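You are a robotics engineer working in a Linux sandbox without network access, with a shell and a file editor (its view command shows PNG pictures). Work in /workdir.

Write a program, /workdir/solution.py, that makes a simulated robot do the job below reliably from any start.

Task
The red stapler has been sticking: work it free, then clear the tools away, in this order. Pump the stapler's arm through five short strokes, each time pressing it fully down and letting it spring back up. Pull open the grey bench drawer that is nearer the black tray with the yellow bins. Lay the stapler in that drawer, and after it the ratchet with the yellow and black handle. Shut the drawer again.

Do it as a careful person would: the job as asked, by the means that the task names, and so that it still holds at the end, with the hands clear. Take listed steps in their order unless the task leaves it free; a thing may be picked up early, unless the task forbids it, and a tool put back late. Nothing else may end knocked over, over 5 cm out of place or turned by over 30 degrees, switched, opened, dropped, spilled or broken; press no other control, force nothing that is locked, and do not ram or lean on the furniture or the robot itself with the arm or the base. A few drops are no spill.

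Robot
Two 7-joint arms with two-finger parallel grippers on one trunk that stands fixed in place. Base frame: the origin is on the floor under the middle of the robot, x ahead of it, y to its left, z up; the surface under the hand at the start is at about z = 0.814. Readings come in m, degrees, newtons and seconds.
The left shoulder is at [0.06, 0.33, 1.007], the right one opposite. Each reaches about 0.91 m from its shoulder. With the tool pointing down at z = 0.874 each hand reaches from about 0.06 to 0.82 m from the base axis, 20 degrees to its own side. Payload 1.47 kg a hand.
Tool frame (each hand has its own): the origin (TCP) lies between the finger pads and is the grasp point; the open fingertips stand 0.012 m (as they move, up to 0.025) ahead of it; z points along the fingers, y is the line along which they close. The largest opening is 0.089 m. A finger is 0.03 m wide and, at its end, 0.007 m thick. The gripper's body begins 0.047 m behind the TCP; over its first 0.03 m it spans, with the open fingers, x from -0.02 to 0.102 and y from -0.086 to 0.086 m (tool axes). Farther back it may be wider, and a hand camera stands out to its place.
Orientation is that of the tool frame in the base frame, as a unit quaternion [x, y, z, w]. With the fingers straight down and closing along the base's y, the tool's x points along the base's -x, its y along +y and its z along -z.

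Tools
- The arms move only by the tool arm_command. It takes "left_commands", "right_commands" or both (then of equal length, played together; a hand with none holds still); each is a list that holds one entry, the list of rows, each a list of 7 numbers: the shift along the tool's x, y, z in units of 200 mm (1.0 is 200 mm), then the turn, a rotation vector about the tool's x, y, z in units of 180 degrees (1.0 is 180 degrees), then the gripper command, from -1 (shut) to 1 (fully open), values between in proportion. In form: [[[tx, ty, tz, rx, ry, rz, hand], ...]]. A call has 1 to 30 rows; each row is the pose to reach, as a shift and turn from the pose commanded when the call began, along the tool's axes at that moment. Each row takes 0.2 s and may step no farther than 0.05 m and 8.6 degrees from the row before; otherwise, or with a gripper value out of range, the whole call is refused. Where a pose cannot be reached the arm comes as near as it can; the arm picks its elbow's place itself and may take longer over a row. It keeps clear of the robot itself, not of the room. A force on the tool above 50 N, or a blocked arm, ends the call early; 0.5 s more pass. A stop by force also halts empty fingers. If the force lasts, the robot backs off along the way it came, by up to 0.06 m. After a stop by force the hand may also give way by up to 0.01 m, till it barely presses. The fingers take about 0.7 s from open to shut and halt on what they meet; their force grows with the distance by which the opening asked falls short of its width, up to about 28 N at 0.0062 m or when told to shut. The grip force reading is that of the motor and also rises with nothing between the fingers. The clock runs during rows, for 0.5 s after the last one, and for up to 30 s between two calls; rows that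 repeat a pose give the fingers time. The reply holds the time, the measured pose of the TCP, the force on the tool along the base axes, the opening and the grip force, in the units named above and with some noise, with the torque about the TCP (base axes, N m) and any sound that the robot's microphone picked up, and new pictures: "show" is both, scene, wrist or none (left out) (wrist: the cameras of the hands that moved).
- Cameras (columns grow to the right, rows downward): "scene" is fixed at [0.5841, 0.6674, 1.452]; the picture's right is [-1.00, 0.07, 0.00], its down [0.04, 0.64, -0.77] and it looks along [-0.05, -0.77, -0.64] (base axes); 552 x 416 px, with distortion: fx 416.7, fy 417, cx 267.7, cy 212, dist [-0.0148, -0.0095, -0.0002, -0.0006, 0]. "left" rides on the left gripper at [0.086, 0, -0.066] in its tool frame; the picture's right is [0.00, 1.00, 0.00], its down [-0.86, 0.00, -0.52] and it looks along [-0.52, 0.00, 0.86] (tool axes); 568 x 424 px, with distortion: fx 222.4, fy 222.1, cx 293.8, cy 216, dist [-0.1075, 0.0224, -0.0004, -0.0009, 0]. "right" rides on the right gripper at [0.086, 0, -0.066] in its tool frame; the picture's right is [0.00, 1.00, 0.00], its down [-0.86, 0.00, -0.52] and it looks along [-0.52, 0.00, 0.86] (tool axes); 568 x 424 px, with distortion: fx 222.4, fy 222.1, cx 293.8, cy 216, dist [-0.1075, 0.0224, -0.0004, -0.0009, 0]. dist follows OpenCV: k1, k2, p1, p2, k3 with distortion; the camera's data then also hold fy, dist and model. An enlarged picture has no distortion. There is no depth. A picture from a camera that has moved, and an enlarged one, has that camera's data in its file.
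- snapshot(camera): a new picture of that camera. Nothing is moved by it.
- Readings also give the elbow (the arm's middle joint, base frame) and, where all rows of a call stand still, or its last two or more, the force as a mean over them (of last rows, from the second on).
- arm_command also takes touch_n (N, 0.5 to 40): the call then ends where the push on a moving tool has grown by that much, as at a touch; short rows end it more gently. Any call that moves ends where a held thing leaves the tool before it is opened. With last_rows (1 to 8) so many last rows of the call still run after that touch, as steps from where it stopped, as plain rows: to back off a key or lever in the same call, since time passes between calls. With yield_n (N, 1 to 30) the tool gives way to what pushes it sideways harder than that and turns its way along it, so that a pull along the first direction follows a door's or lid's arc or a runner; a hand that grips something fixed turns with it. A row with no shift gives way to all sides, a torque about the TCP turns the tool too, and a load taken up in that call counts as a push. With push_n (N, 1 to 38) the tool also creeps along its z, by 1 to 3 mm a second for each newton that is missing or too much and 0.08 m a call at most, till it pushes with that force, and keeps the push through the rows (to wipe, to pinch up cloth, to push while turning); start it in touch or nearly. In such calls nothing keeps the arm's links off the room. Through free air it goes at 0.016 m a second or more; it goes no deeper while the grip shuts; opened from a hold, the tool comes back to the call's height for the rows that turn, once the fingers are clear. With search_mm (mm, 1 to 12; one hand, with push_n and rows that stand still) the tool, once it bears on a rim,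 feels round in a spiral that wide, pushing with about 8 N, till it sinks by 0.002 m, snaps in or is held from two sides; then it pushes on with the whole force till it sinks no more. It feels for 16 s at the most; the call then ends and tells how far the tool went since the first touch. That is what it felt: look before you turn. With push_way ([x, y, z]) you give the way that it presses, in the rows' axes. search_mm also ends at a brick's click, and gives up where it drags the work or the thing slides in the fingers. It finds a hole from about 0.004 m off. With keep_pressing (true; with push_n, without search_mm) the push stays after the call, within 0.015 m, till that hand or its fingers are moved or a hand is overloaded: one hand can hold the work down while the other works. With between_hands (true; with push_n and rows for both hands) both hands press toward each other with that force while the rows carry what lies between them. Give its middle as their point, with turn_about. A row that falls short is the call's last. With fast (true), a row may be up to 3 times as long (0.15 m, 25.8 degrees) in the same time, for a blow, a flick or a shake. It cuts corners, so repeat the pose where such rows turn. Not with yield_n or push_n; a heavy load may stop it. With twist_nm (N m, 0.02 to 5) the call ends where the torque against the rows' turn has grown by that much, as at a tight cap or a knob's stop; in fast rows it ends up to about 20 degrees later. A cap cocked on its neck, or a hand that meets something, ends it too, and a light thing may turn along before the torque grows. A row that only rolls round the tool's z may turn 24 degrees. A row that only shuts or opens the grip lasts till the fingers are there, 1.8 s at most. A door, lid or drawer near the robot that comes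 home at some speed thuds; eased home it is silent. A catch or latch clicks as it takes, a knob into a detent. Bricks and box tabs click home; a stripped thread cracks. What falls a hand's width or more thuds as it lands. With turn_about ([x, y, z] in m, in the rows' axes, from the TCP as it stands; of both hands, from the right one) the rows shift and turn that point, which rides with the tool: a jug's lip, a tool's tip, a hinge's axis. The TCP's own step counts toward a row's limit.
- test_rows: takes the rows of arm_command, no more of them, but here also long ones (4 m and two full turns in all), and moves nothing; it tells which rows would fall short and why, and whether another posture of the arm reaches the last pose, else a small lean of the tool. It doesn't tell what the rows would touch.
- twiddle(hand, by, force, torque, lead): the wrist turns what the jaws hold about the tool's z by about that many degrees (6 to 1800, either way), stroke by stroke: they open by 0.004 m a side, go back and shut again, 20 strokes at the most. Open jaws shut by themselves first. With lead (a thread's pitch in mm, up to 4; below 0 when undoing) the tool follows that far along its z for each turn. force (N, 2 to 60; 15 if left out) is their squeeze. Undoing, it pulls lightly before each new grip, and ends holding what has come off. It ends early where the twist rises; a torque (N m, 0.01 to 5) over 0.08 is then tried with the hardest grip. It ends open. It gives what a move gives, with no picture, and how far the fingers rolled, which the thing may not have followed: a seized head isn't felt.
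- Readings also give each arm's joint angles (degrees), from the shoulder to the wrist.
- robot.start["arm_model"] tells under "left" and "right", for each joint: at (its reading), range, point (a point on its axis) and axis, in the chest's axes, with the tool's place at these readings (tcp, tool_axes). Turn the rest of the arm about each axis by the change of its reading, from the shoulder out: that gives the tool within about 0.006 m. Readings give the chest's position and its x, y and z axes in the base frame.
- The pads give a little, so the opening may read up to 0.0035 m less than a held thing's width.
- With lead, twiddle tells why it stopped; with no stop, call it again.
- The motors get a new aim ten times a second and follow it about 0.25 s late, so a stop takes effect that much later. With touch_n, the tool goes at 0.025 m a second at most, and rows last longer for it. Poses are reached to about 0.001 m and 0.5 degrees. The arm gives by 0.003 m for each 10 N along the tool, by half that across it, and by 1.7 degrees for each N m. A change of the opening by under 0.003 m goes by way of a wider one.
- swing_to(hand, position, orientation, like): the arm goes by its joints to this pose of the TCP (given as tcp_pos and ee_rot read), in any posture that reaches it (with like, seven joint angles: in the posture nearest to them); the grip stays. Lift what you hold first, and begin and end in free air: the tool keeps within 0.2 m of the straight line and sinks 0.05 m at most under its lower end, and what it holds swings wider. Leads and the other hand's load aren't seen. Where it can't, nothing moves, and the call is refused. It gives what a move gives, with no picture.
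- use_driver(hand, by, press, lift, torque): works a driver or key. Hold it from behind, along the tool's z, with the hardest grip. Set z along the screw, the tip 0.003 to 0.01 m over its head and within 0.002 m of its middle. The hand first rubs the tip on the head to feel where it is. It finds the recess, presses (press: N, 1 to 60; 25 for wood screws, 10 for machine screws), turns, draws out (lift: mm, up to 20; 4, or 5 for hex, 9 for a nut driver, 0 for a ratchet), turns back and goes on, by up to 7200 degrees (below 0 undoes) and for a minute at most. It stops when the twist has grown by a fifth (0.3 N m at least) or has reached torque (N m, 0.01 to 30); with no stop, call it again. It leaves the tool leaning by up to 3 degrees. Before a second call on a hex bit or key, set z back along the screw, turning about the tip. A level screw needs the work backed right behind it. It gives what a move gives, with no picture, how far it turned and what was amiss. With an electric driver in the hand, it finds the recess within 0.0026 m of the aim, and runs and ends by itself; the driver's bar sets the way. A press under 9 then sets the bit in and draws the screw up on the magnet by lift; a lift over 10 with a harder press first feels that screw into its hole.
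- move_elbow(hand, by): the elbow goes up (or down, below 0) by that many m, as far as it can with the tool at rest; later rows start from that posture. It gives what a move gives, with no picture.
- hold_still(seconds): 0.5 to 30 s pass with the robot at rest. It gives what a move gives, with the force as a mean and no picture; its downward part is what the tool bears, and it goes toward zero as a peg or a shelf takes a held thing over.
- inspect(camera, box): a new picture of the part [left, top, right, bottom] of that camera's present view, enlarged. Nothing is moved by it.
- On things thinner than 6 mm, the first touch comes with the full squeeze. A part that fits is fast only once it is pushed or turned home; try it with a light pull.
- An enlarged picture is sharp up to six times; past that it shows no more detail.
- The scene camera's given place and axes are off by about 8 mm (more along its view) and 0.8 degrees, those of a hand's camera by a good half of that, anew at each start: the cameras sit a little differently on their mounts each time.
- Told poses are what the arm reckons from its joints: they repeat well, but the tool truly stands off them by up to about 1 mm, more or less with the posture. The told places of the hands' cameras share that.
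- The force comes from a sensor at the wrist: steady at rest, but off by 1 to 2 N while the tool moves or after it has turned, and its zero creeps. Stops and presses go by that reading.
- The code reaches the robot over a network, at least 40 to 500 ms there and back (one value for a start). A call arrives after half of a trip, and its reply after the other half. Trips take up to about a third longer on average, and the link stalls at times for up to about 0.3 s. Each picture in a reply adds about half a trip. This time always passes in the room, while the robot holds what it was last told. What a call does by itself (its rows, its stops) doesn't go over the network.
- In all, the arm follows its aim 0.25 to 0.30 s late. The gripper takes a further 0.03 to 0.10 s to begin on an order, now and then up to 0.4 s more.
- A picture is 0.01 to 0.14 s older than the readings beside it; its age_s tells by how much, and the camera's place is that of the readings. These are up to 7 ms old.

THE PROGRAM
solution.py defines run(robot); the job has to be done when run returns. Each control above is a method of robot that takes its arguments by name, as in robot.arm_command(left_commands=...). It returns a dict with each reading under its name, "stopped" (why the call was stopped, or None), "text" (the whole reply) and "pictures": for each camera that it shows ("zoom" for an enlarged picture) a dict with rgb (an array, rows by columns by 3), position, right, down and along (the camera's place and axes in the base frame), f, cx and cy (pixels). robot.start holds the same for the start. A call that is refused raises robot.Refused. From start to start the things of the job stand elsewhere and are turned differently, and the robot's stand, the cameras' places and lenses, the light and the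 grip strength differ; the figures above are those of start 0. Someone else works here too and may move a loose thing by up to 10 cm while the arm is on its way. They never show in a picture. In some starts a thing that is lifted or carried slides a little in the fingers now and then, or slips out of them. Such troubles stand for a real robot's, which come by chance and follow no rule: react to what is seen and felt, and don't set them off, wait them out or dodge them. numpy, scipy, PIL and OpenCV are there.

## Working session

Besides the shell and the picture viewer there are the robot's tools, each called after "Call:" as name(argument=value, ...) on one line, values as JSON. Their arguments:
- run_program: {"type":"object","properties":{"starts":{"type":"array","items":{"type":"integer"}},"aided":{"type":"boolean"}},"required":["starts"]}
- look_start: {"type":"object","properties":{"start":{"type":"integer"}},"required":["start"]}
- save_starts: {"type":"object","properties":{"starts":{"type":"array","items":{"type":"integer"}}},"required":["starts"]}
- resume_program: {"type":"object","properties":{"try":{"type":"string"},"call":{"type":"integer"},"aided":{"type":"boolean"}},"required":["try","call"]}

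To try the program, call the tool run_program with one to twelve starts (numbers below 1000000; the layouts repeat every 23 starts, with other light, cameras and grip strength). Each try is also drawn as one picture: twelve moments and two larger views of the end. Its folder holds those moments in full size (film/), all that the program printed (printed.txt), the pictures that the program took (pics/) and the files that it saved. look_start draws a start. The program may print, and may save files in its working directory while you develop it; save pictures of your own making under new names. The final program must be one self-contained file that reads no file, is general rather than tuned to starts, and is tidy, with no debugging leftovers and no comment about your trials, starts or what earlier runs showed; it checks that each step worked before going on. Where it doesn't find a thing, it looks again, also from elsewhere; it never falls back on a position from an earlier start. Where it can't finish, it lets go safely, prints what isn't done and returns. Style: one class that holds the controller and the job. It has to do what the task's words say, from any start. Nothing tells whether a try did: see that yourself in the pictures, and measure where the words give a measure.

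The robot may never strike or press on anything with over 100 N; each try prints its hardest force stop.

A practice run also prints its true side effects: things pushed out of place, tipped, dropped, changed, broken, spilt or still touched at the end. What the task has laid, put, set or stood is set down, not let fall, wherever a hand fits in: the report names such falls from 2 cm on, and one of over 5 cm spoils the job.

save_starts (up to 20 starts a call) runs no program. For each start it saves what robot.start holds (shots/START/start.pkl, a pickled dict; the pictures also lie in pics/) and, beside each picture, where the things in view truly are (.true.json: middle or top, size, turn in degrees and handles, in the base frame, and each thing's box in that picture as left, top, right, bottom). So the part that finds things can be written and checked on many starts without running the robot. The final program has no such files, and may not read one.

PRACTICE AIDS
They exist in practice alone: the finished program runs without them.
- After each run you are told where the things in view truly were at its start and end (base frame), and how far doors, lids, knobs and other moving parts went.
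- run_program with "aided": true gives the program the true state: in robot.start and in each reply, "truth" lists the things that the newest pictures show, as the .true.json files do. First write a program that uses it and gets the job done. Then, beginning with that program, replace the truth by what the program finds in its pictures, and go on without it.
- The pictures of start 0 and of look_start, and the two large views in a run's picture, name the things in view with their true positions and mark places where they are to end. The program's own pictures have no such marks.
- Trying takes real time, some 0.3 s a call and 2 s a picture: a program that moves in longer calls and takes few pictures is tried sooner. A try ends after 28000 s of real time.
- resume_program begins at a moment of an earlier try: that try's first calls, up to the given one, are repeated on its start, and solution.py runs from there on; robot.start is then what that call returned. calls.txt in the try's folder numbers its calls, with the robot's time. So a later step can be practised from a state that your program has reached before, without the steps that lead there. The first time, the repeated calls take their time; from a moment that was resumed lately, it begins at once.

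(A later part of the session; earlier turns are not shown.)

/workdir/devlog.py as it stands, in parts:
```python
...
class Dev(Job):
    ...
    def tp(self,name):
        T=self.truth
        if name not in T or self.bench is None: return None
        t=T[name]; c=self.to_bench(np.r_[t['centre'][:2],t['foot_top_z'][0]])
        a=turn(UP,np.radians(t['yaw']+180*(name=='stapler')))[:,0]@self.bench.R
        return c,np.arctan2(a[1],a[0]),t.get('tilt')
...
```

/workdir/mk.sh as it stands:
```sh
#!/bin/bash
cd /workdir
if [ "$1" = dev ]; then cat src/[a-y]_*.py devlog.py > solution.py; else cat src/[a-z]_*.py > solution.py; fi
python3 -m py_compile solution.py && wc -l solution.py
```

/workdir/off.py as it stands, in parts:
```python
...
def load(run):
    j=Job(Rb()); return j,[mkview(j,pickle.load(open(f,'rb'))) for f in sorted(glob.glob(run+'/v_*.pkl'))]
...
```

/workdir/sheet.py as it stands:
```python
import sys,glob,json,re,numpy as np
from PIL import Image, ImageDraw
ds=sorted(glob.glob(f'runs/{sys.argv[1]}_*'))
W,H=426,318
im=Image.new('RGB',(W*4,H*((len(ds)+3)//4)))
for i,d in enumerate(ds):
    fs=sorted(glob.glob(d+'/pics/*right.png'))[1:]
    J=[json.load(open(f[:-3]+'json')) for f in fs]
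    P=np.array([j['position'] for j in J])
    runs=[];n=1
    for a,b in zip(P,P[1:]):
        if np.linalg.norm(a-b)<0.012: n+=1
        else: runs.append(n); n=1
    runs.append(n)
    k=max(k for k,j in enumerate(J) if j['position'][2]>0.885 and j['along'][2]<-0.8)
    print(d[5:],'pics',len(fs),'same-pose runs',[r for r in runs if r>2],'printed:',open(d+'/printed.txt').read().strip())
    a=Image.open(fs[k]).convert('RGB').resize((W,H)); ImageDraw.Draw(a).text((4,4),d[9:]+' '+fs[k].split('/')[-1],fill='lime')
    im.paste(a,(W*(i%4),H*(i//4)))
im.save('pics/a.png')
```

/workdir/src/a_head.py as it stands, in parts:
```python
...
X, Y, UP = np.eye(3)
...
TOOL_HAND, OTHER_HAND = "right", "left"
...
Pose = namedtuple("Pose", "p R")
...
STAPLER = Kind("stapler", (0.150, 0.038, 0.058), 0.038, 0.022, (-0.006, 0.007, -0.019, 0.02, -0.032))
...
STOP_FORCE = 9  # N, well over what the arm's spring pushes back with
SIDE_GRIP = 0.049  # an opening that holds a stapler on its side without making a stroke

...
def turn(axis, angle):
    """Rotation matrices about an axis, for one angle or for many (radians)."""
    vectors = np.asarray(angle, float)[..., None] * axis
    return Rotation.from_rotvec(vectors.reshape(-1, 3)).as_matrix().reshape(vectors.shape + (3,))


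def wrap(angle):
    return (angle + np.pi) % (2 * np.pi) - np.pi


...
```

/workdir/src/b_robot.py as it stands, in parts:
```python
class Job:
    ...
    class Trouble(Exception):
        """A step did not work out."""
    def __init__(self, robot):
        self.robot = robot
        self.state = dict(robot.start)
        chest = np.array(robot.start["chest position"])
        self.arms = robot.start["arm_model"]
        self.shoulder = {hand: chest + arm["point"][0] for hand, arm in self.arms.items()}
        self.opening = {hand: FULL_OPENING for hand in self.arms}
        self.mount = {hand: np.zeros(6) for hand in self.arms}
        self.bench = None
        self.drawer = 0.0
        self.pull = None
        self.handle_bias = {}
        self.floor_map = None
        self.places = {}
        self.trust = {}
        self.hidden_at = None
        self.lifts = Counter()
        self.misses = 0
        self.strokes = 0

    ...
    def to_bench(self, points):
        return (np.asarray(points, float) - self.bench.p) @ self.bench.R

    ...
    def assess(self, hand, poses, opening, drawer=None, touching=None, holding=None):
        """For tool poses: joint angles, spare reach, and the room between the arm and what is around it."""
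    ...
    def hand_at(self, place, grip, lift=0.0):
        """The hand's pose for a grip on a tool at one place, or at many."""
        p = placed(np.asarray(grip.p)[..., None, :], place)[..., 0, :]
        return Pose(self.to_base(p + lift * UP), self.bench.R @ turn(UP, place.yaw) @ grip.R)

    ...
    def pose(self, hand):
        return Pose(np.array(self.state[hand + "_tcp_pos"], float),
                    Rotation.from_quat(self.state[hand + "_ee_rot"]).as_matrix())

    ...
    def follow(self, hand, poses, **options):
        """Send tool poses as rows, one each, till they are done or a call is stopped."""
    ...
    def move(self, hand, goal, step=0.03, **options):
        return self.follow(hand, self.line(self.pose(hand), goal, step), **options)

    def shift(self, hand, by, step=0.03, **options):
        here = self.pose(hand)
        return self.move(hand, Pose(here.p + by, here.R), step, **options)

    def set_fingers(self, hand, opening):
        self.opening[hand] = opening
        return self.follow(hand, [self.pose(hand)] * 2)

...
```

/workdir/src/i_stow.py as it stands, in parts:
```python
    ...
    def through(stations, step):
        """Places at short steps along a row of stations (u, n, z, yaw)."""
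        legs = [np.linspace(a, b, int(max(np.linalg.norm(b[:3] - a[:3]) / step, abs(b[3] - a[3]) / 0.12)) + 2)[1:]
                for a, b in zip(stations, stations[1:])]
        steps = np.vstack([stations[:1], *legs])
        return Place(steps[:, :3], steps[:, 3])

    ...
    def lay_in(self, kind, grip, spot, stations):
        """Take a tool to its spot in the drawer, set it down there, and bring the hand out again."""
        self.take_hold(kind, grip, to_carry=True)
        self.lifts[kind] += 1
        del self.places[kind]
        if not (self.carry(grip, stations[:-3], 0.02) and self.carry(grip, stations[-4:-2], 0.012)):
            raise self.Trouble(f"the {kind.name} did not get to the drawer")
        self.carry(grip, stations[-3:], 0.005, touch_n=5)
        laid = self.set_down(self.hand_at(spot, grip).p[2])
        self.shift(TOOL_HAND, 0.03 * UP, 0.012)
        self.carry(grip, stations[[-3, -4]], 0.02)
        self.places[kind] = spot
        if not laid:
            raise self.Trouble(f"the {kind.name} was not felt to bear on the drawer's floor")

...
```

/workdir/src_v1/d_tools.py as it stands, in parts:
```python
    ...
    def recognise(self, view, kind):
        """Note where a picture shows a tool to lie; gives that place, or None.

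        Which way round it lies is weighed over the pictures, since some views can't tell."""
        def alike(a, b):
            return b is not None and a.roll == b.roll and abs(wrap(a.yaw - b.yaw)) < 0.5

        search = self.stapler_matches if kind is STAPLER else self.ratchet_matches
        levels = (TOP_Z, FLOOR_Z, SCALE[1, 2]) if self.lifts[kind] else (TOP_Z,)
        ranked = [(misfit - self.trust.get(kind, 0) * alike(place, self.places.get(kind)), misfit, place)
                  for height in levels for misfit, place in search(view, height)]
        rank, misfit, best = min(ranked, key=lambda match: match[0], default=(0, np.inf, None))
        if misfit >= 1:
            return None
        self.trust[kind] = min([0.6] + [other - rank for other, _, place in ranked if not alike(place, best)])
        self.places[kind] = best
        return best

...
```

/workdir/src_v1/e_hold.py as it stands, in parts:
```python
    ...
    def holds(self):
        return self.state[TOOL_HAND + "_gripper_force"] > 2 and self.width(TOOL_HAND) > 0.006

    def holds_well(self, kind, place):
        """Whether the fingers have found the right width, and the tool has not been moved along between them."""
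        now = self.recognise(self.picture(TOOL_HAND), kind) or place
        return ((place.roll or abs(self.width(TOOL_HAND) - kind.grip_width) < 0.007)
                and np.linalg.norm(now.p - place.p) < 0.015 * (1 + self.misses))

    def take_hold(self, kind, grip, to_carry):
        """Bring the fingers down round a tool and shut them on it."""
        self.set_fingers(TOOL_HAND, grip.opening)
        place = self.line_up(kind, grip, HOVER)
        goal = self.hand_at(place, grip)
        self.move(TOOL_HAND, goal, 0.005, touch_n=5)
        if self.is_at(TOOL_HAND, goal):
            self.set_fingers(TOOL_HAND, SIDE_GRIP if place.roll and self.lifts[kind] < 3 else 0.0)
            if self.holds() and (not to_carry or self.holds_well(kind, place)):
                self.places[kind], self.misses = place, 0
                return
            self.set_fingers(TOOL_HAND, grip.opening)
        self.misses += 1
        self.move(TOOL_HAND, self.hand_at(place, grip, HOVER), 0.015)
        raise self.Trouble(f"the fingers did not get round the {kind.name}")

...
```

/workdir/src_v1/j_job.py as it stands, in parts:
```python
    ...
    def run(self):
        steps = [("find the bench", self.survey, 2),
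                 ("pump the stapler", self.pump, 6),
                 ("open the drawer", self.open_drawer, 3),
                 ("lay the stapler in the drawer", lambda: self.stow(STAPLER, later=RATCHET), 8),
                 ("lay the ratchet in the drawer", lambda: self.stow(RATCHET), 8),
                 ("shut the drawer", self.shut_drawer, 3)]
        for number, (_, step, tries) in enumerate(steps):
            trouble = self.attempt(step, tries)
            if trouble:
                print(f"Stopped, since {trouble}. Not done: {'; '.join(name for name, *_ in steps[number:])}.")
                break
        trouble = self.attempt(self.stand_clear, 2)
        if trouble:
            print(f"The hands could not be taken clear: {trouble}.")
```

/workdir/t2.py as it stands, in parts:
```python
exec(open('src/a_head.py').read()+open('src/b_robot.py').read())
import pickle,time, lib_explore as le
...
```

```bash
cd /workdir; cat resume.py; cat droplog.py; cat src/c_bench.py | sed -n '/def survey/,$p'; cat vw.py
```

```text
def run(robot):
    j=Dev(robot if 'arm_model' in robot.start else type('R',(),{'start':{**pickle.load(open('/workdir/shots/0/start.pkl','rb')),**robot.start}}))
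    j.robot=robot; j.truth={t['name']:t for t in robot.start.get('truth') or []}
    d=pickle.load(open(f'/workdir/runs/{RUN}/v_{VIEW:02d}.pkl','rb')); j.truth={**d['truth'],**j.truth}
    j.bench=Pose(*d['bench']); j.mount=d['mount']; j.drawer=d['drawer']; j.floor_map=np.load(f'/workdir/runs/{RUN}/floor.npy')
    _,h,g,_=min((j.plan_pull(hand) for hand in j.arms), key=lambda plan: plan[0]); j.pull=h,g
    j.opening['right']=j.width('right')*(j.width('right')>0.002); j.strokes=5; j.lifted={LOST}
    other=RATCHET if LOST is STAPLER else STAPLER; j.places[other]=Place(*j.tp(other.name)[:2])
    j.survey=j.pump=j.open_drawer=lambda:None
    if LOST is RATCHET:
        st=j.stow; j.stow=lambda k,later=None: st(k) if k is RATCHET else None
    out=sys.stdout; sys.stdout=open('log.txt','w',buffering=1)
    try: j.run()
    finally: sys.stdout=out

import os,re
class Drop(Dev):
    def pump(self): pass
    def carry(self,grip,stations,step,**o):
        if self.inhand==self.victim and step==0.02 and self.holds():
            self.victim=None
            way=self.through(stations,step); poses=[Pose(*p) for p in zip(*self.hand_at(way,grip))]
            ok=np.flatnonzero(way.p[:,1]>-0.075); k=int(ok[int(len(ok)*self.rng.random()**1.5)])
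            if k>10: self.follow('right',poses[:k-8]); poses=poses[k-8:]; k=8
            poses=poses[:k+2]; here=self.pose('right')
            rows=[[*((p.p-here.p)@here.R/0.2).tolist(),*(Rotation.from_matrix(here.R.T@p.R).as_rotvec()/np.pi).tolist(),-1 if i<k else 1] for i,p in enumerate(poses)]
            self.call('arm_command',right_commands=[rows]); self.set_fingers('right',0.0)
            t=self.tp(self.inhand); print('!! DROPPED',self.inhand,'at',self.to_bench(poses[k].p)[:2].round(2),'->',t[0].round(3),np.degrees(t[1]).round(),'tilt',t[2],'top',self.truth[self.inhand]['foot_top_z'][1])
            return False
        return super().carry(grip,stations,step,**o)
    def spot_upright(self,k):
        r=super().spot_upright(k); print('!! upright',r); return r
def run(robot):
    j=Drop(robot); j.truth={t['name']:t for t in robot.start.get('truth') or []}
    seed=int(robot.start['pictures']['scene']['rgb'].sum()); j.rng=np.random.default_rng(seed); j.victim=('stapler','ratchet')[seed%2]
    out=sys.stdout; sys.stdout=open('log.txt','w',buffering=1)
    try: j.run()
    finally: sys.stdout=out
    def survey(self):
        """Find the bench frame, and the tools if they show."""
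        self.bench = None
        self.park(OTHER_HAND)
        for x, y in ((0.70, -0.28), (0.58, -0.55), (0.70, 0.0), (0.40, -0.70), (0.50, -0.30)):
            heading = np.arctan2(y - self.shoulder[TOOL_HAND][1], x)
            self.travel(TOOL_HAND, self.camera_pose(np.array([x, y, TOP_Z]), 0.48, heading, np.radians(10), 0.0))
            views = [self.picture(TOOL_HAND)]
            score, self.bench = self.spot_bench(views[0])
            if score > 1.45 and self.fit_bench(views) > 60:
                views += [self.look_at(TOOL_HAND, [u, n, TOP_Z], *sight) for u, n, *sight in (
                    (-0.33, -0.33, 0.42, 0, -70), (-0.36, -0.16, 0.24, 0, 0), (-0.20, -0.05, 0.36, 10, 70))]
                if self.fit_bench(views) > 200:
                    for view, kind in itertools.product(views, (STAPLER, RATCHET)):
                        self.recognise(view, kind)
                    return
            self.bench, self.mount[TOOL_HAND] = None, np.zeros(6)
        raise self.Trouble("the bench is nowhere to be seen")

import sys,pickle,numpy as np,cv2
# vw.py cols scale run:no,no ...
ims=[]
for a in sys.argv[3:]:
    r,ns=a.split(':')
    for n in ns.split(','):
        im=pickle.load(open(f'/workdir/runs/{r}/v_{int(n):02d}.pkl','rb'))['pic']['rgb'].copy(); cv2.putText(im,f'{r} {n}',(5,18),0,0.6,(0,255,0),2); ims.append(cv2.resize(im,None,fx=float(sys.argv[2]),fy=float(sys.argv[2]),interpolation=cv2.INTER_AREA))
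c=int(sys.argv[1]); ims+=[ims[0]*0]*(-len(ims)%c)
cv2.imwrite('/workdir/pics/a.png',np.vstack([np.hstack(ims[i:i+c]) for i in range(0,len(ims),c)])[...,::-1])
```

```bash
cd /workdir && ./mk.sh dev; sed -i 's/j.lifted={LOST}/j.lifts[LOST]=1/' resume.py; python3 sheet.py 024
```

```text
1290 solution.py
024_start212 pics 21 same-pose runs [6] printed: 
024_start213 pics 21 same-pose runs [6] printed: 
024_start214 pics 24 same-pose runs [6] printed: 
024_start215 pics 21 same-pose runs [6] printed: 
024_start216 pics 21 same-pose runs [6] printed: 
024_start217 pics 33 same-pose runs [6] printed: 
024_start218 pics 41 same-pose runs [6] printed: Stopped, since the stapler is no longer where it was. Not done: lay the stapler in the drawer; lay the ratchet in the drawer; shut the drawer.
024_start219 pics 21 same-pose runs [6] printed: 
024_start220 pics 29 same-pose runs [6] printed: 
024_start221 pics 21 same-pose runs [6] printed: 
024_start222 pics 25 same-pose runs [6] printed: 
024_start223 pics 21 same-pose runs [6] printed: 
```

View /workdir/pics/a.png

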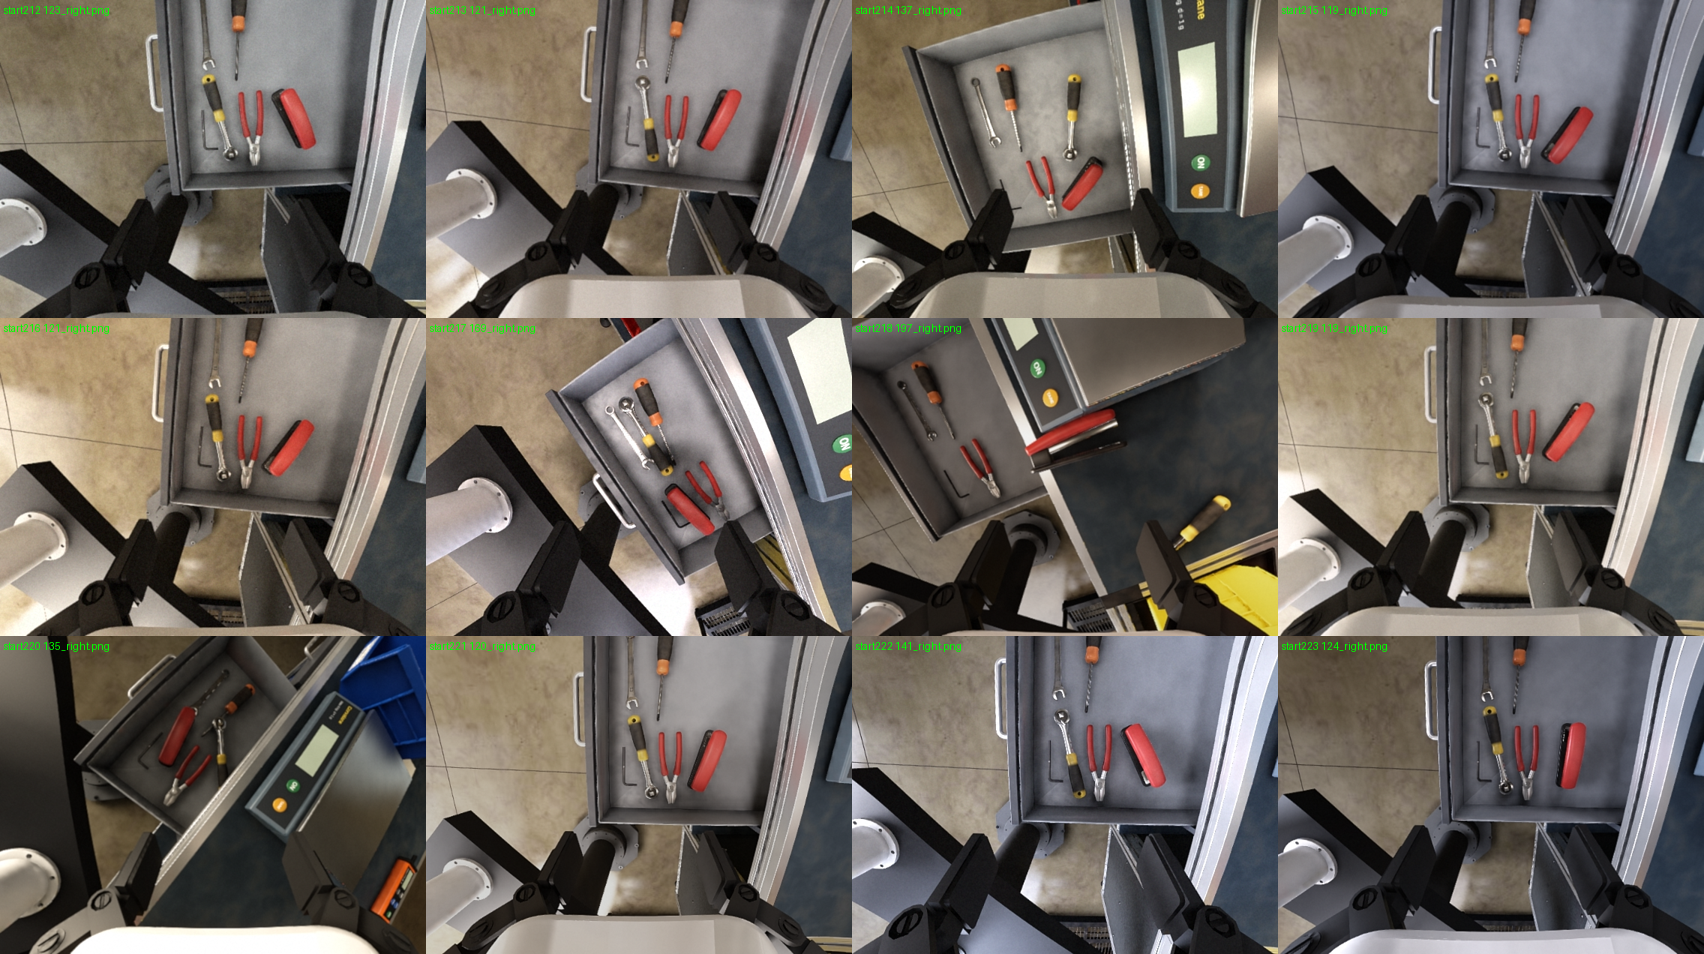

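Call:
run_program(starts=[218], aided=true)

```text
start 218: the program ran to its end; ended at 333 s after 153 calls; force stops 0; side effects: none; picture: runs/025_start218/film.png
truly, at the start (base frame, m): stapler arm middle [0.821, -0.157, 0.867], turned to -0.0 degrees (shut 0.0, open 9.0); right bench drawer middle [0.945, 0.018, 0.679], slid to 0.0 (shut 0.0, open 0.36); stapler middle [0.822, -0.158, 0.842], turned 154.0 degrees; ratchet middle [0.71, -0.293, 0.842], turned 162.0 degrees; parts bin middle [0.568, -0.45, 0.877], turned -135.0 degrees
truly, at the end (base frame, m): stapler arm middle [0.942, -0.12, 0.69], turned to -0.0 degrees (shut 0.0, open 9.0); right bench drawer middle [0.945, 0.018, 0.679], slid to -0.0 (shut 0.0, open 0.36); ratchet middle [0.83, -0.008, 0.665], turned -120.0 degrees; parts bin middle [0.449, -0.568, 0.877], turned -134.0 degrees; parts bin middle [0.568, -0.451, 0.877], turned -135.0 degrees
truly, parts that move: stapler arm turns from 0 (shut) to 9 (open) degrees: -0 at the start, -0 to 9 on the way, -0 at the end; right bench drawer slides from 0 (shut) to 360 (open) mm: 0 at the start, 0 to 346.9 on the way, -0 at the end; tare key slides from 0 (shut) to 2 (open) mm: -0 at the start, -0 to -0 on the way, -0 at the end; scale power key slides from 0 (shut) to 2 (open) mm: -0 at the start, -0 to -0 on the way, -0 at the end; remote power key slides from 0 (shut) to 2 (open) mm: -0 at the start, -0 to -0 on the way, -0 at the end; down key slides from 0 (shut) to 2 (open) mm: -0 at the start, -0 to -0 on the way, -0 at the end; lift key slides from 0 (shut) to 2 (open) mm: -0 at the start, -0 to -0 on the way, -0 at the end; come key slides from 0 (shut) to 2 (open) mm: -0 at the start, -0 to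 -0 on the way, -0 at the end
```

```bash
cd /workdir && ./rep.sh 025; python3 - <<'P'
import pickle,glob
for f in sorted(glob.glob('/workdir/runs/025_start218/v_*.pkl'))[10:20]:
    d=pickle.load(open(f,'rb')); print(f[-6:-4],d['tag'][-2:],round(d['drawer'],3))
P
cat > mkres.sh <<'P'
#!/bin/bash
# mkres.sh RUN VIEW LOST
cd /workdir; ./mk.sh dev >/dev/null; echo "RUN,VIEW,LOST='$1',$2,$3" >> solution.py; cat resume.py >> solution.py
P
chmod +x mkres.sh; ./mkres.sh 025_start218 19 STAPLER
```

```text
025_start218 17/11N/9.0 18/11N/9.0 17/12N/9.0 17/12N/9.0 16/12N/9.0 h 0.871; h 0.871; !! fingers did not get round the ratchet; miss v21 look_at ra; miss v22 look_at ra; miss v23 look_at ra; plan FETCH (array([ 0.086, -0.002, 0.032]), array([-0.34, 0.16, -0.93]), array([0.09, 0. , 0. ])); miss v26 line_up ra; !! ratchet is no longer where it was; plan FETCH (array([ 0.086, -0.002, 0.032]), array([-0.34, 0.16, -0.93]), array([0.09, 0. , 0. ])); miss v28 line_up ra; h 0.871; END 5 stapler [-0.099 0.051 0.649] tilt 0 ratchet [-0.101 0.211 0.649] tilt 0
10 ['pump', 'line_up'] 0.0
11 ['slide_drawer', 'face_handle'] 0.0
12 ['slide_drawer', 'face_handle'] 0.347
13 ['stow', 'look_at'] 0.347
14 ['stow', 'look_at'] 0.347
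15 ['look_closely', 'look_at'] 0.347
16 ['take_hold', 'line_up'] 0.347
17 ['take_hold', 'holds_well'] 0.347
18 ['look_closely', 'look_at'] 0.347
19 ['look_closely', 'look_at'] 0.347
```

Call:
resume_program(try="024_start218", call=75, aided=true)

```text
start 218: the program ran to its end; ended at 355 s after 88 calls; force stops 0; side effects: none; picture: runs/026_start218/film.png
truly, at the start (base frame, m): stapler arm middle [0.821, -0.157, 0.867], turned to -0.0 degrees (shut 0.0, open 9.0); right bench drawer middle [0.945, 0.018, 0.679], slid to 0.0 (shut 0.0, open 0.36); stapler middle [0.822, -0.158, 0.842], turned 154.0 degrees; ratchet middle [0.71, -0.293, 0.842], turned 162.0 degrees; parts bin middle [0.568, -0.45, 0.877], turned -135.0 degrees
truly, at the end (base frame, m): right bench drawer middle [0.945, 0.018, 0.679], slid to -0.0 (shut 0.0, open 0.36); ratchet middle [0.829, -0.007, 0.665], turned -120.0 degrees; parts bin middle [0.449, -0.568, 0.877], turned -134.0 degrees; parts bin middle [0.568, -0.45, 0.877], turned -135.0 degrees
truly, parts that move: stapler arm turns from 0 (shut) to 9 (open) degrees: -0 at the start, -0 to 9 on the way, -0 at the end; right bench drawer slides from 0 (shut) to 360 (open) mm: 0 at the start, 0 to 345.3 on the way, -0 at the end; tare key slides from 0 (shut) to 2 (open) mm: -0 at the start, -0 to -0 on the way, -0 at the end; scale power key slides from 0 (shut) to 2 (open) mm: -0 at the start, -0 to -0 on the way, -0 at the end; remote power key slides from 0 (shut) to 2 (open) mm: -0 at the start, -0 to -0 on the way, -0 at the end; down key slides from 0 (shut) to 2 (open) mm: -0 at the start, -0 to -0 on the way, -0 at the end; lift key slides from 0 (shut) to 2 (open) mm: -0 at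 the start, -0 to -0 on the way, -0 at the end; come key slides from 0 (shut) to 2 (open) mm: -0 at the start, -0 to -0 on the way, -0 at the end
```

```bash
cd /workdir && cat > lg.sh <<'P'
#!/bin/bash
sed 's/ M\[[^]]*\]//; s/ q\[[^]]*\]//; s/  */ /g' runs/$1/log.txt | grep -v "travel\|swing_over\|look_at/" | cut -c1-190
P
chmod +x lg.sh; ./lg.sh 026_start218 | head -44; echo ......; ./lg.sh 025_start218 | sed -n '/see 19/,/see 31/p'
```

```text
 see 0 look_at stapler None true (array([-0.1667, -0.1171, 0.825 ]), np.float64(-1.4644366107120463), 91)
 see 1 look_at stapler [-0.1542 -0.1151 0.826 ] -84 roll -1.6 dip 0.00 trust 0.02 err [12.4 2. 1. ] 0.3
 see 2 look_at stapler None true (array([-0.1667, -0.1171, 0.825 ]), np.float64(-1.4644366107120463), 91)
 see 3 look_at stapler [-0.1526 -0.1157 0.826 ] -84 roll -1.6 dip 0.00 trust 0.01 err [14. 1.4 1. ] -0.0
 plan FETCH (array([-0.0616, -0.0015, 0.0307]), array([ 0.17, 0.17, -0.97]), array([-0.09, 0. , 0. ]))
14 t183.7 r take_hold/set_fingers n2 [-0.212 -0.091 1.0142] F[-0.3, 0.4, 0.3] w0.086 
 in hand [ -0. 7. 177.] tilt 91 z [0.825, 0.864] arm -0.0 gf 0.0
 see 4 line_up stapler [-0.1528 -0.1134 0.826 ] 110 roll 1.6 dip 0.00 trust 0.07 err [13.8 3.7 1. ] -166.4
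!! TROUBLE the stapler is no longer where it was
 see 5 look_at stapler None true (array([-0.1667, -0.1171, 0.825 ]), np.float64(-1.4644366107120463), 91)
 see 6 look_at stapler [-0.1527 -0.1142 0.826 ] 110 roll 1.6 dip 0.00 trust 0.08 err [14. 3. 1.] -166.1
 plan FETCH (array([ 0.0416, -0. , 0.0264]), array([-0.34, 0. , -0.94]), array([-0.09, 0. , 0. ]))
22 t198.3 r take_hold/set_fingers n2 [-0.211 -0.0898 1.0134] F[-0.3, 0.5, 0.0] w0.086 
 in hand [ 0. 8. 176.] tilt 91 z [0.825, 0.864] arm -0.0 gf 0.1
 see 7 line_up stapler [-0.153 -0.1132 0.826 ] 110 roll 1.6 dip 0.00 trust 0.20 err [13.7 3.9 1. ] -165.8
25 t205.2 r take_hold/take_hold n14 [-0.1672 -0.0739 0.8533] F[0.0, 0.0, 0.1] w0.086 
 in hand [35. 15. 22.] tilt 91 z [0.825, 0.864] arm -0.0 gf 0.0
26 t207.3 r take_hold/set_fingers n2 [-0.1674 -0.0734 0.8531] F[-0.2, -0.2, 0.4] w0.0516 
 in hand [37. 14. 22.] tilt 91 z [0.825, 0.864] arm 2.4 gf 12.0
27 t211.8 r fetch/shift n18 [-0.2569 -0.0732 0.8527] F[1.4, 2.0, 2.2] w0.0508 
 in hand [40. 13. 23.] tilt 91 z [0.825, 0.864] arm 2.6 gf 8.1
28 t213.4 r fetch/set_fingers n2 [-0.2573 -0.0741 0.8522] F[0.0, 0.1, -0.1] w0.0864 
 in hand [39. 13. 22.] tilt 91 z [0.825, 0.864] arm -0.0 gf 0.1
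29 t215.3 r fetch/shift n5 [-0.258 -0.0734 0.9218] F[0.0, 0.0, 0.0] w0.0864 
 in hand [17. 13. 88.] tilt 91 z [0.825, 0.864] arm -0.0 gf 0.1
 see 8 look_at stapler None true (array([-0.2543, -0.1201, 0.825 ]), np.float64(-1.377170148112329), 91)
 see 9 look_at stapler [-0.2408 -0.1158 0.826 ] 116 roll 1.6 dip 0.00 trust 0.16 err [13.6 4.4 1. ] -165.5
 plan x-0.004 [-0.34 0. -0.94] [-0.12 0.064] 180.0 h 0.871 5.4s
35 t230.6 r take_hold/set_fingers n2 [-0.3005 -0.0868 1.014 ] F[-0.1, 0.4, 0.1] w0.086 
 in hand [ 4. 11. 178.] tilt 91 z [0.825, 0.864] arm -0.0 gf 0.1
 see 10 line_up stapler [-0.2413 -0.116 0.826 ] 116 roll 1.6 dip 0.00 trust 0.05 err [13.1 4.1 1. ] -165.0
38 t237.0 r take_hold/take_hold n14 [-0.2394 -0.1203 0.8527] F[0.1, 0.1, 0.3] w0.086 
 in hand [-9. 13. 5.] tilt 91 z [0.825, 0.864] arm -0.0 gf 0.1
39 t239.2 r take_hold/set_fingers n2 [-0.2381 -0.1197 0.855 ] F[-0.5, 0.7, 3.0] w0.0504 
 in hand [-9. 7. 7.] tilt 92 z [0.825, 0.864] arm 8.2 gf 7.6
 see 11 holds_well stapler [-0.2436 -0.1153 0.826 ] 119 roll 1.6 dip 0.00 trust 0.07 err [3.7 1.9 1. ] -172.6
41 t245.6 r lay_in/carry n24 [-0.117 0.0636 0.8952] F[-0.1, -0.1, -2.0] w0.0504 heard: thud 
 in hand [-8. 9. 15.] tilt 89 z [0.837, 0.92] arm 6.1 gf 5.6
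42 t249.2 r lay_in/carry n14 [-0.1157 0.0646 0.7462] F[0.1, -0.1, -2.0] w0.0504 
 in hand [-8. 10. 15.] tilt 89 z [0.688, 0.771] arm 6.2 gf 5.0
43 t252.1 r lay_in/carry n10 [-0.1154 0.0635 0.7107] F[0.0, -0.1, -2.1] w0.0504 
 in hand [-8. 9. 15.] tilt 89 z [0.652, 0.736] arm 6.2 gf 5.2
44 t255.4 r set_down/shift n16 [-0.116 0.0635 0.6808] F[-0.1, -0.1, -1.9] w0.0504 STOP stopped in row 12 (right hand): touch
 in hand [-8. 9. 11.] tilt 90 z [0.649, 0.687] arm 6.2 gf 5.5
......
 see 19 look_at ratchet [-0.3846 -0.2533 0.826 ] 116 roll 0.0 dip 0.00 trust 0.60 err [ 1. -0.1 0. ] -1.0
 plan x0.039 [-0.17 0. -0.98] [-0.1 0.211] 195.0 h 0.871 1.3s
80 t172.8 r take_hold/set_fingers n2 [-0.4297 -0.211 1.0145] F[-0.3, -0.3, 0.0] w0.0436 
 in hand [ 8. 2. 183.] tilt 0 z [0.826, 0.858] arm -0.0 gf 0.0
 see 20 line_up ratchet [-0.386 -0.2537 0.826 ] 118 roll 0.0 dip 0.00 trust 0.60 err [-0.4 -0.5 0. ] 0.8
83 t178.8 r take_hold/take_hold n14 [-0.4044 -0.2191 0.8548] F[-0.1, 0.0, -0.1] w0.0436 
 in hand [ 16. 107. 15.] tilt 1 z [0.826, 0.86] arm -0.0 gf 0.0
84 t180.4 r take_hold/set_fingers n2 [-0.4041 -0.2186 0.8552] F[0.1, 0.0, 0.1] w0.0 
 in hand [ 16. 108. 15.] tilt 1 z [0.826, 0.86] arm -0.0 gf 21.5
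85 t182.1 r take_hold/set_fingers n2 [-0.4041 -0.2186 0.8552] F[0.1, -0.1, -0.1] w0.0436 
 in hand [ 16. 108. 15.] tilt 1 z [0.826, 0.86] arm -0.0 gf 0.1
86 t183.9 r take_hold/take_hold n5 [-0.4044 -0.2189 0.9249] F[0.0, -0.1, -0.1] w0.0436 
 in hand [ 4. 108. 84.] tilt 1 z [0.826, 0.86] arm -0.0 gf 0.0
!! TROUBLE the fingers did not get round the ratchet
 see 21 look_at ratchet None true (array([-0.4909, -0.2852, 0.826 ]), np.float64(1.2059171448392785), 1)
 see 22 look_at ratchet None true (array([-0.4909, -0.2852, 0.826 ]), np.float64(1.2059171448392785), 1)
 see 23 look_at ratchet None true (array([-0.4909, -0.2852, 0.826 ]), np.float64(1.2059171448392785), 1)
 see 24 look_at ratchet [-0.4871 -0.286 0.826 ] 71 roll 0.0 dip 0.00 trust 0.60 err [ 3.8 -0.8 0. ] 1.9
 see 25 look_at ratchet [-0.4909 -0.2867 0.826 ] 70 roll 0.0 dip 0.00 trust 0.60 err [ 0. -1.5 0. ] 0.9
 plan FETCH (array([ 0.0862, -0.0029, 0.0327]), array([-0.34, 0.16, -0.93]), array([0.09, 0. , 0. ]))
98 t203.0 r take_hold/set_fingers n2 [-0.5275 -0.2385 1.0147] F[0.2, 0.2, -0.4] w0.062 
 in hand [ 7. 2. 182.] tilt 1 z [0.826, 0.86] arm -0.0 gf 0.0
 see 26 line_up ratchet None true (array([-0.4909, -0.2852, 0.826 ]), np.float64(1.2059171448392785), 1)
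!! TROUBLE the ratchet is no longer where it was
 see 27 look_at ratchet [-0.4902 -0.2867 0.826 ] 70 roll 0.0 dip 0.00 trust 0.60 err [ 0.7 -1.5 0. ] 0.4
 plan FETCH (array([ 0.0862, -0.0029, 0.0327]), array([-0.34, 0.16, -0.93]), array([0.09, 0. , 0. ]))
108 t219.7 r take_hold/set_fingers n2 [-0.5302 -0.2386 1.0129] F[0.1, 0.3, -0.5] w0.062 
 in hand [ 9. -1. 180.] tilt 1 z [0.826, 0.86] arm -0.0 gf 0.0
 see 28 line_up ratchet None true (array([-0.4909, -0.2852, 0.826 ]), np.float64(1.2059171448392785), 1)
111 t228.3 r take_hold/take_hold n14 [-0.4573 -0.2073 0.8591] F[0.1, 0.0, 0.2] w0.062 
 in hand [-74. -1. 45.] tilt 1 z [0.826, 0.86] arm -0.0 gf 0.1
112 t229.9 r take_hold/set_fingers n2 [-0.4571 -0.2071 0.8593] F[2.4, -0.1, 1.7] w0.0344 
 in hand [-74. -1. 45.] tilt 1 z [0.826, 0.86] arm -0.0 gf 27.6
113 t234.4 r fetch/shift n18 [-0.3697 -0.208 0.8598] F[-3.7, -2.4, 4.4] w0.034 
 in hand [-74. -7. 48.] tilt 3 z [0.825, 0.86] arm -0.0 gf 26.4
114 t236.5 r fetch/set_fingers n2 [-0.3697 -0.208 0.8598] F[-0.1, -0.2, 0.1] w0.0624 
 in hand [-73. -8. 48.] tilt 0 z [0.826, 0.858] arm -0.0 gf 0.1
115 t238.3 r fetch/shift n5 [-0.368 -0.2071 0.9282] F[0.3, -0.1, -0.1] w0.062 
 in hand [-52. 2. 111.] tilt 0 z [0.826, 0.858] arm -0.0 gf 0.1
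 see 29 look_at ratchet [-0.4107 -0.2848 0.826 ] 65 roll 0.0 dip 0.00 trust 0.60 err [-0.4 -1.1 0. ] -0.1
 plan x0.039 [-0.17 0. -0.98] [-0.1 0.211] 195.0 h 0.871 1.4s
119 t248.0 r take_hold/set_fingers n2 [-0.4449 -0.2422 1.0146] F[-1.7, 2.3, -0.8] w0.0436 
 in hand [ 1. 5. 181.] tilt 0 z [0.826, 0.858] arm -0.0 gf 0.2
 see 30 line_up ratchet [-0.4107 -0.2841 0.826 ] 65 roll 0.0 dip 0.00 trust 0.60 err [-0.4 -0.4 0. ] 0.4
122 t255.4 r take_hold/take_hold n14 [-0.3947 -0.2486 0.8547] F[-0.1, -0.2, 0.3] w0.0436 
 in hand [36. -0. 19.] tilt 0 z [0.826, 0.858] arm -0.0 gf 0.0
123 t257.0 r take_hold/set_fingers n2 [-0.3946 -0.2486 0.8548] F[-0.3, 0.1, 0.2] w0.0156 
 in hand [37. 0. 19.] tilt 0 z [0.826, 0.859] arm -0.0 gf 27.5
 see 31 holds_well ratchet [-0.4106 -0.2837 0.826 ] 64 roll 0.0 dip 0.00 trust 0.60 err [0.4 0.7 0. ] -1.4
```

```bash
cd /workdir && cp -r src src_v3 && python3 - <<'P'
def sub(f,a,b):
    s=open('src/'+f).read(); assert s.count(a)==1,(f,a); open('src/'+f,'w').write(s.replace(a,b))
sub('a_head.py','SIDE_GRIP = 0.049  # an opening that holds a stapler on its side without making a stroke',
    'SIDE_GRIPS = (0.049, 0.044, 0.039, 0.034)  # openings for a stapler on its side, from its middle to its hinge')
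sub('e_hold.py','''    def take_hold(self, kind, grip, to_carry):''','''    def shut_on(self, kind, place):
        """Shut the fingers, on a stapler that lies on its side no farther than needed; tells whether they hold."""
        for opening in SIDE_GRIPS if place.roll and self.lifts[kind] < 3 else [0.0]:
            self.set_fingers(TOOL_HAND, opening)
            if self.holds():
                return True
        return False

    def take_hold(self, kind, grip, to_carry):''')
sub('e_hold.py','''            self.set_fingers(TOOL_HAND, SIDE_GRIP if place.roll and self.lifts[kind] < 3 else 0.0)
            if self.holds() and (not to_carry or self.holds_well(kind, place)):''','''            if self.shut_on(kind, place) and (not to_carry or self.holds_well(kind, place)):''')
sub('b_robot.py' if 'self.trust = {}' in open('src/b_robot.py').read() else 'a_head.py','        self.trust = {}\n','        self.trust = {}\n        self.lost_heading = {}\n')
sub('d_tools.py','''        Which way round it lies is weighed over the pictures, since some views can't tell."""
        def alike(a, b):
            return b is not None and a.roll == b.roll and abs(wrap(a.yaw - b.yaw)) < 0.5

''','''        Some views can't tell which way round it lies, so earlier ones count too, as does how it left the hand."""
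        def alike(a, b):
            return b is not None and a.roll == b.roll and abs(wrap(a.yaw - b.yaw)) < 0.5

        def doubt(place):
            turned_round = np.cos(place.yaw - self.lost_heading.get(kind, place.yaw)) < 0
            return 0.2 * turned_round - self.trust.get(kind, 0) * alike(place, self.places.get(kind))

''')
sub('d_tools.py','''        ranked = [(misfit - self.trust.get(kind, 0) * alike(place, self.places.get(kind)), misfit, place)
                  for height in levels for misfit, place in search(view, height)]''','''        ranked = [(misfit + doubt(place), misfit, place) for height in levels for misfit, place in search(view, height)]''')
sub('i_stow.py','''            raise self.Trouble(f"the {kind.name} did not get to the drawer")''','''            along = self.pose(TOOL_HAND).R @ grip.R[0] @ self.bench.R
            self.lost_heading[kind] = np.arctan2(along[1], along[0])
            raise self.Trouble(f"the {kind.name} did not get to the drawer")''')
sub('i_stow.py','''        del self.places[kind]
''','''        del self.places[kind]
        self.lost_heading.pop(kind, None)
''')
s=open('src/j_job.py').read().replace('RATCHET), 8)','RATCHET), 12)'); open('src/j_job.py','w').write(s)
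P
awk 'length>120' src/*.py
cat > tiplog.py <<'P'

class Tip(Dev):
    def pump(self): pass
    def shut_drawer(self):
        print('END',*[f"{k} {self.tp(k)[0].round(3)} tilt {self.tp(k)[2]}" for k in('stapler','ratchet')])
    def stow(self,kind,later=None):
        if kind is STAPLER or self.both: super().stow(kind,later)
    def carry(self,grip,stations,step,**o):
        if self.inhand==self.victim and step==0.02 and self.holds():
            self.victim=None
            way=self.through(stations,step); poses=[Pose(*p) for p in zip(*self.hand_at(way,grip))]
            ok=np.flatnonzero(way.p[:,1]<-0.10); ok=ok[ok>1] if (ok>1).any() else [2]; k=int(self.rng.choice(ok))
            self.follow('right',poses[:k+1]); here=self.pose('right'); axis=here.R@grip.R[0]
            for ang in np.r_[self.rng.permutation([40,-40]),self.rng.permutation([30,-30]),20,-20,0]:
                goal=Pose(here.p,turn(axis,np.radians(ang))@here.R)
                _,spare,room=self.assess('right',goal,0.07)
                if spare[0]>0 and room[0]>0.002: break
            self.move('right',goal); self.set_fingers('right',0.07); self.shift('right',0.04*UP); self.set_fingers('right',0.0)
            t=self.tp(self.inhand); print('!! DROPPED',self.inhand,ang,'at',self.to_bench(poses[k].p)[:2].round(2),np.degrees(way.yaw[k]).round(),'->',t[0].round(3),np.degrees(t[1]).round(),'tilt',t[2])
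            return False
        return super().carry(grip,stations,step,**o)
def run(robot):
    j=Tip(robot); j.truth={t['name']:t for t in robot.start.get('truth') or []}
    seed=int(robot.start['pictures']['scene']['rgb'].sum()); j.rng=np.random.default_rng(seed); j.victim='stapler'; j.both=False
    out=sys.stdout; sys.stdout=open('log.txt','w',buffering=1)
    try: j.run()
    finally: sys.stdout=out
P
./mk.sh dev; cat tiplog.py >> solution.py
```

```text
1304 solution.py
```

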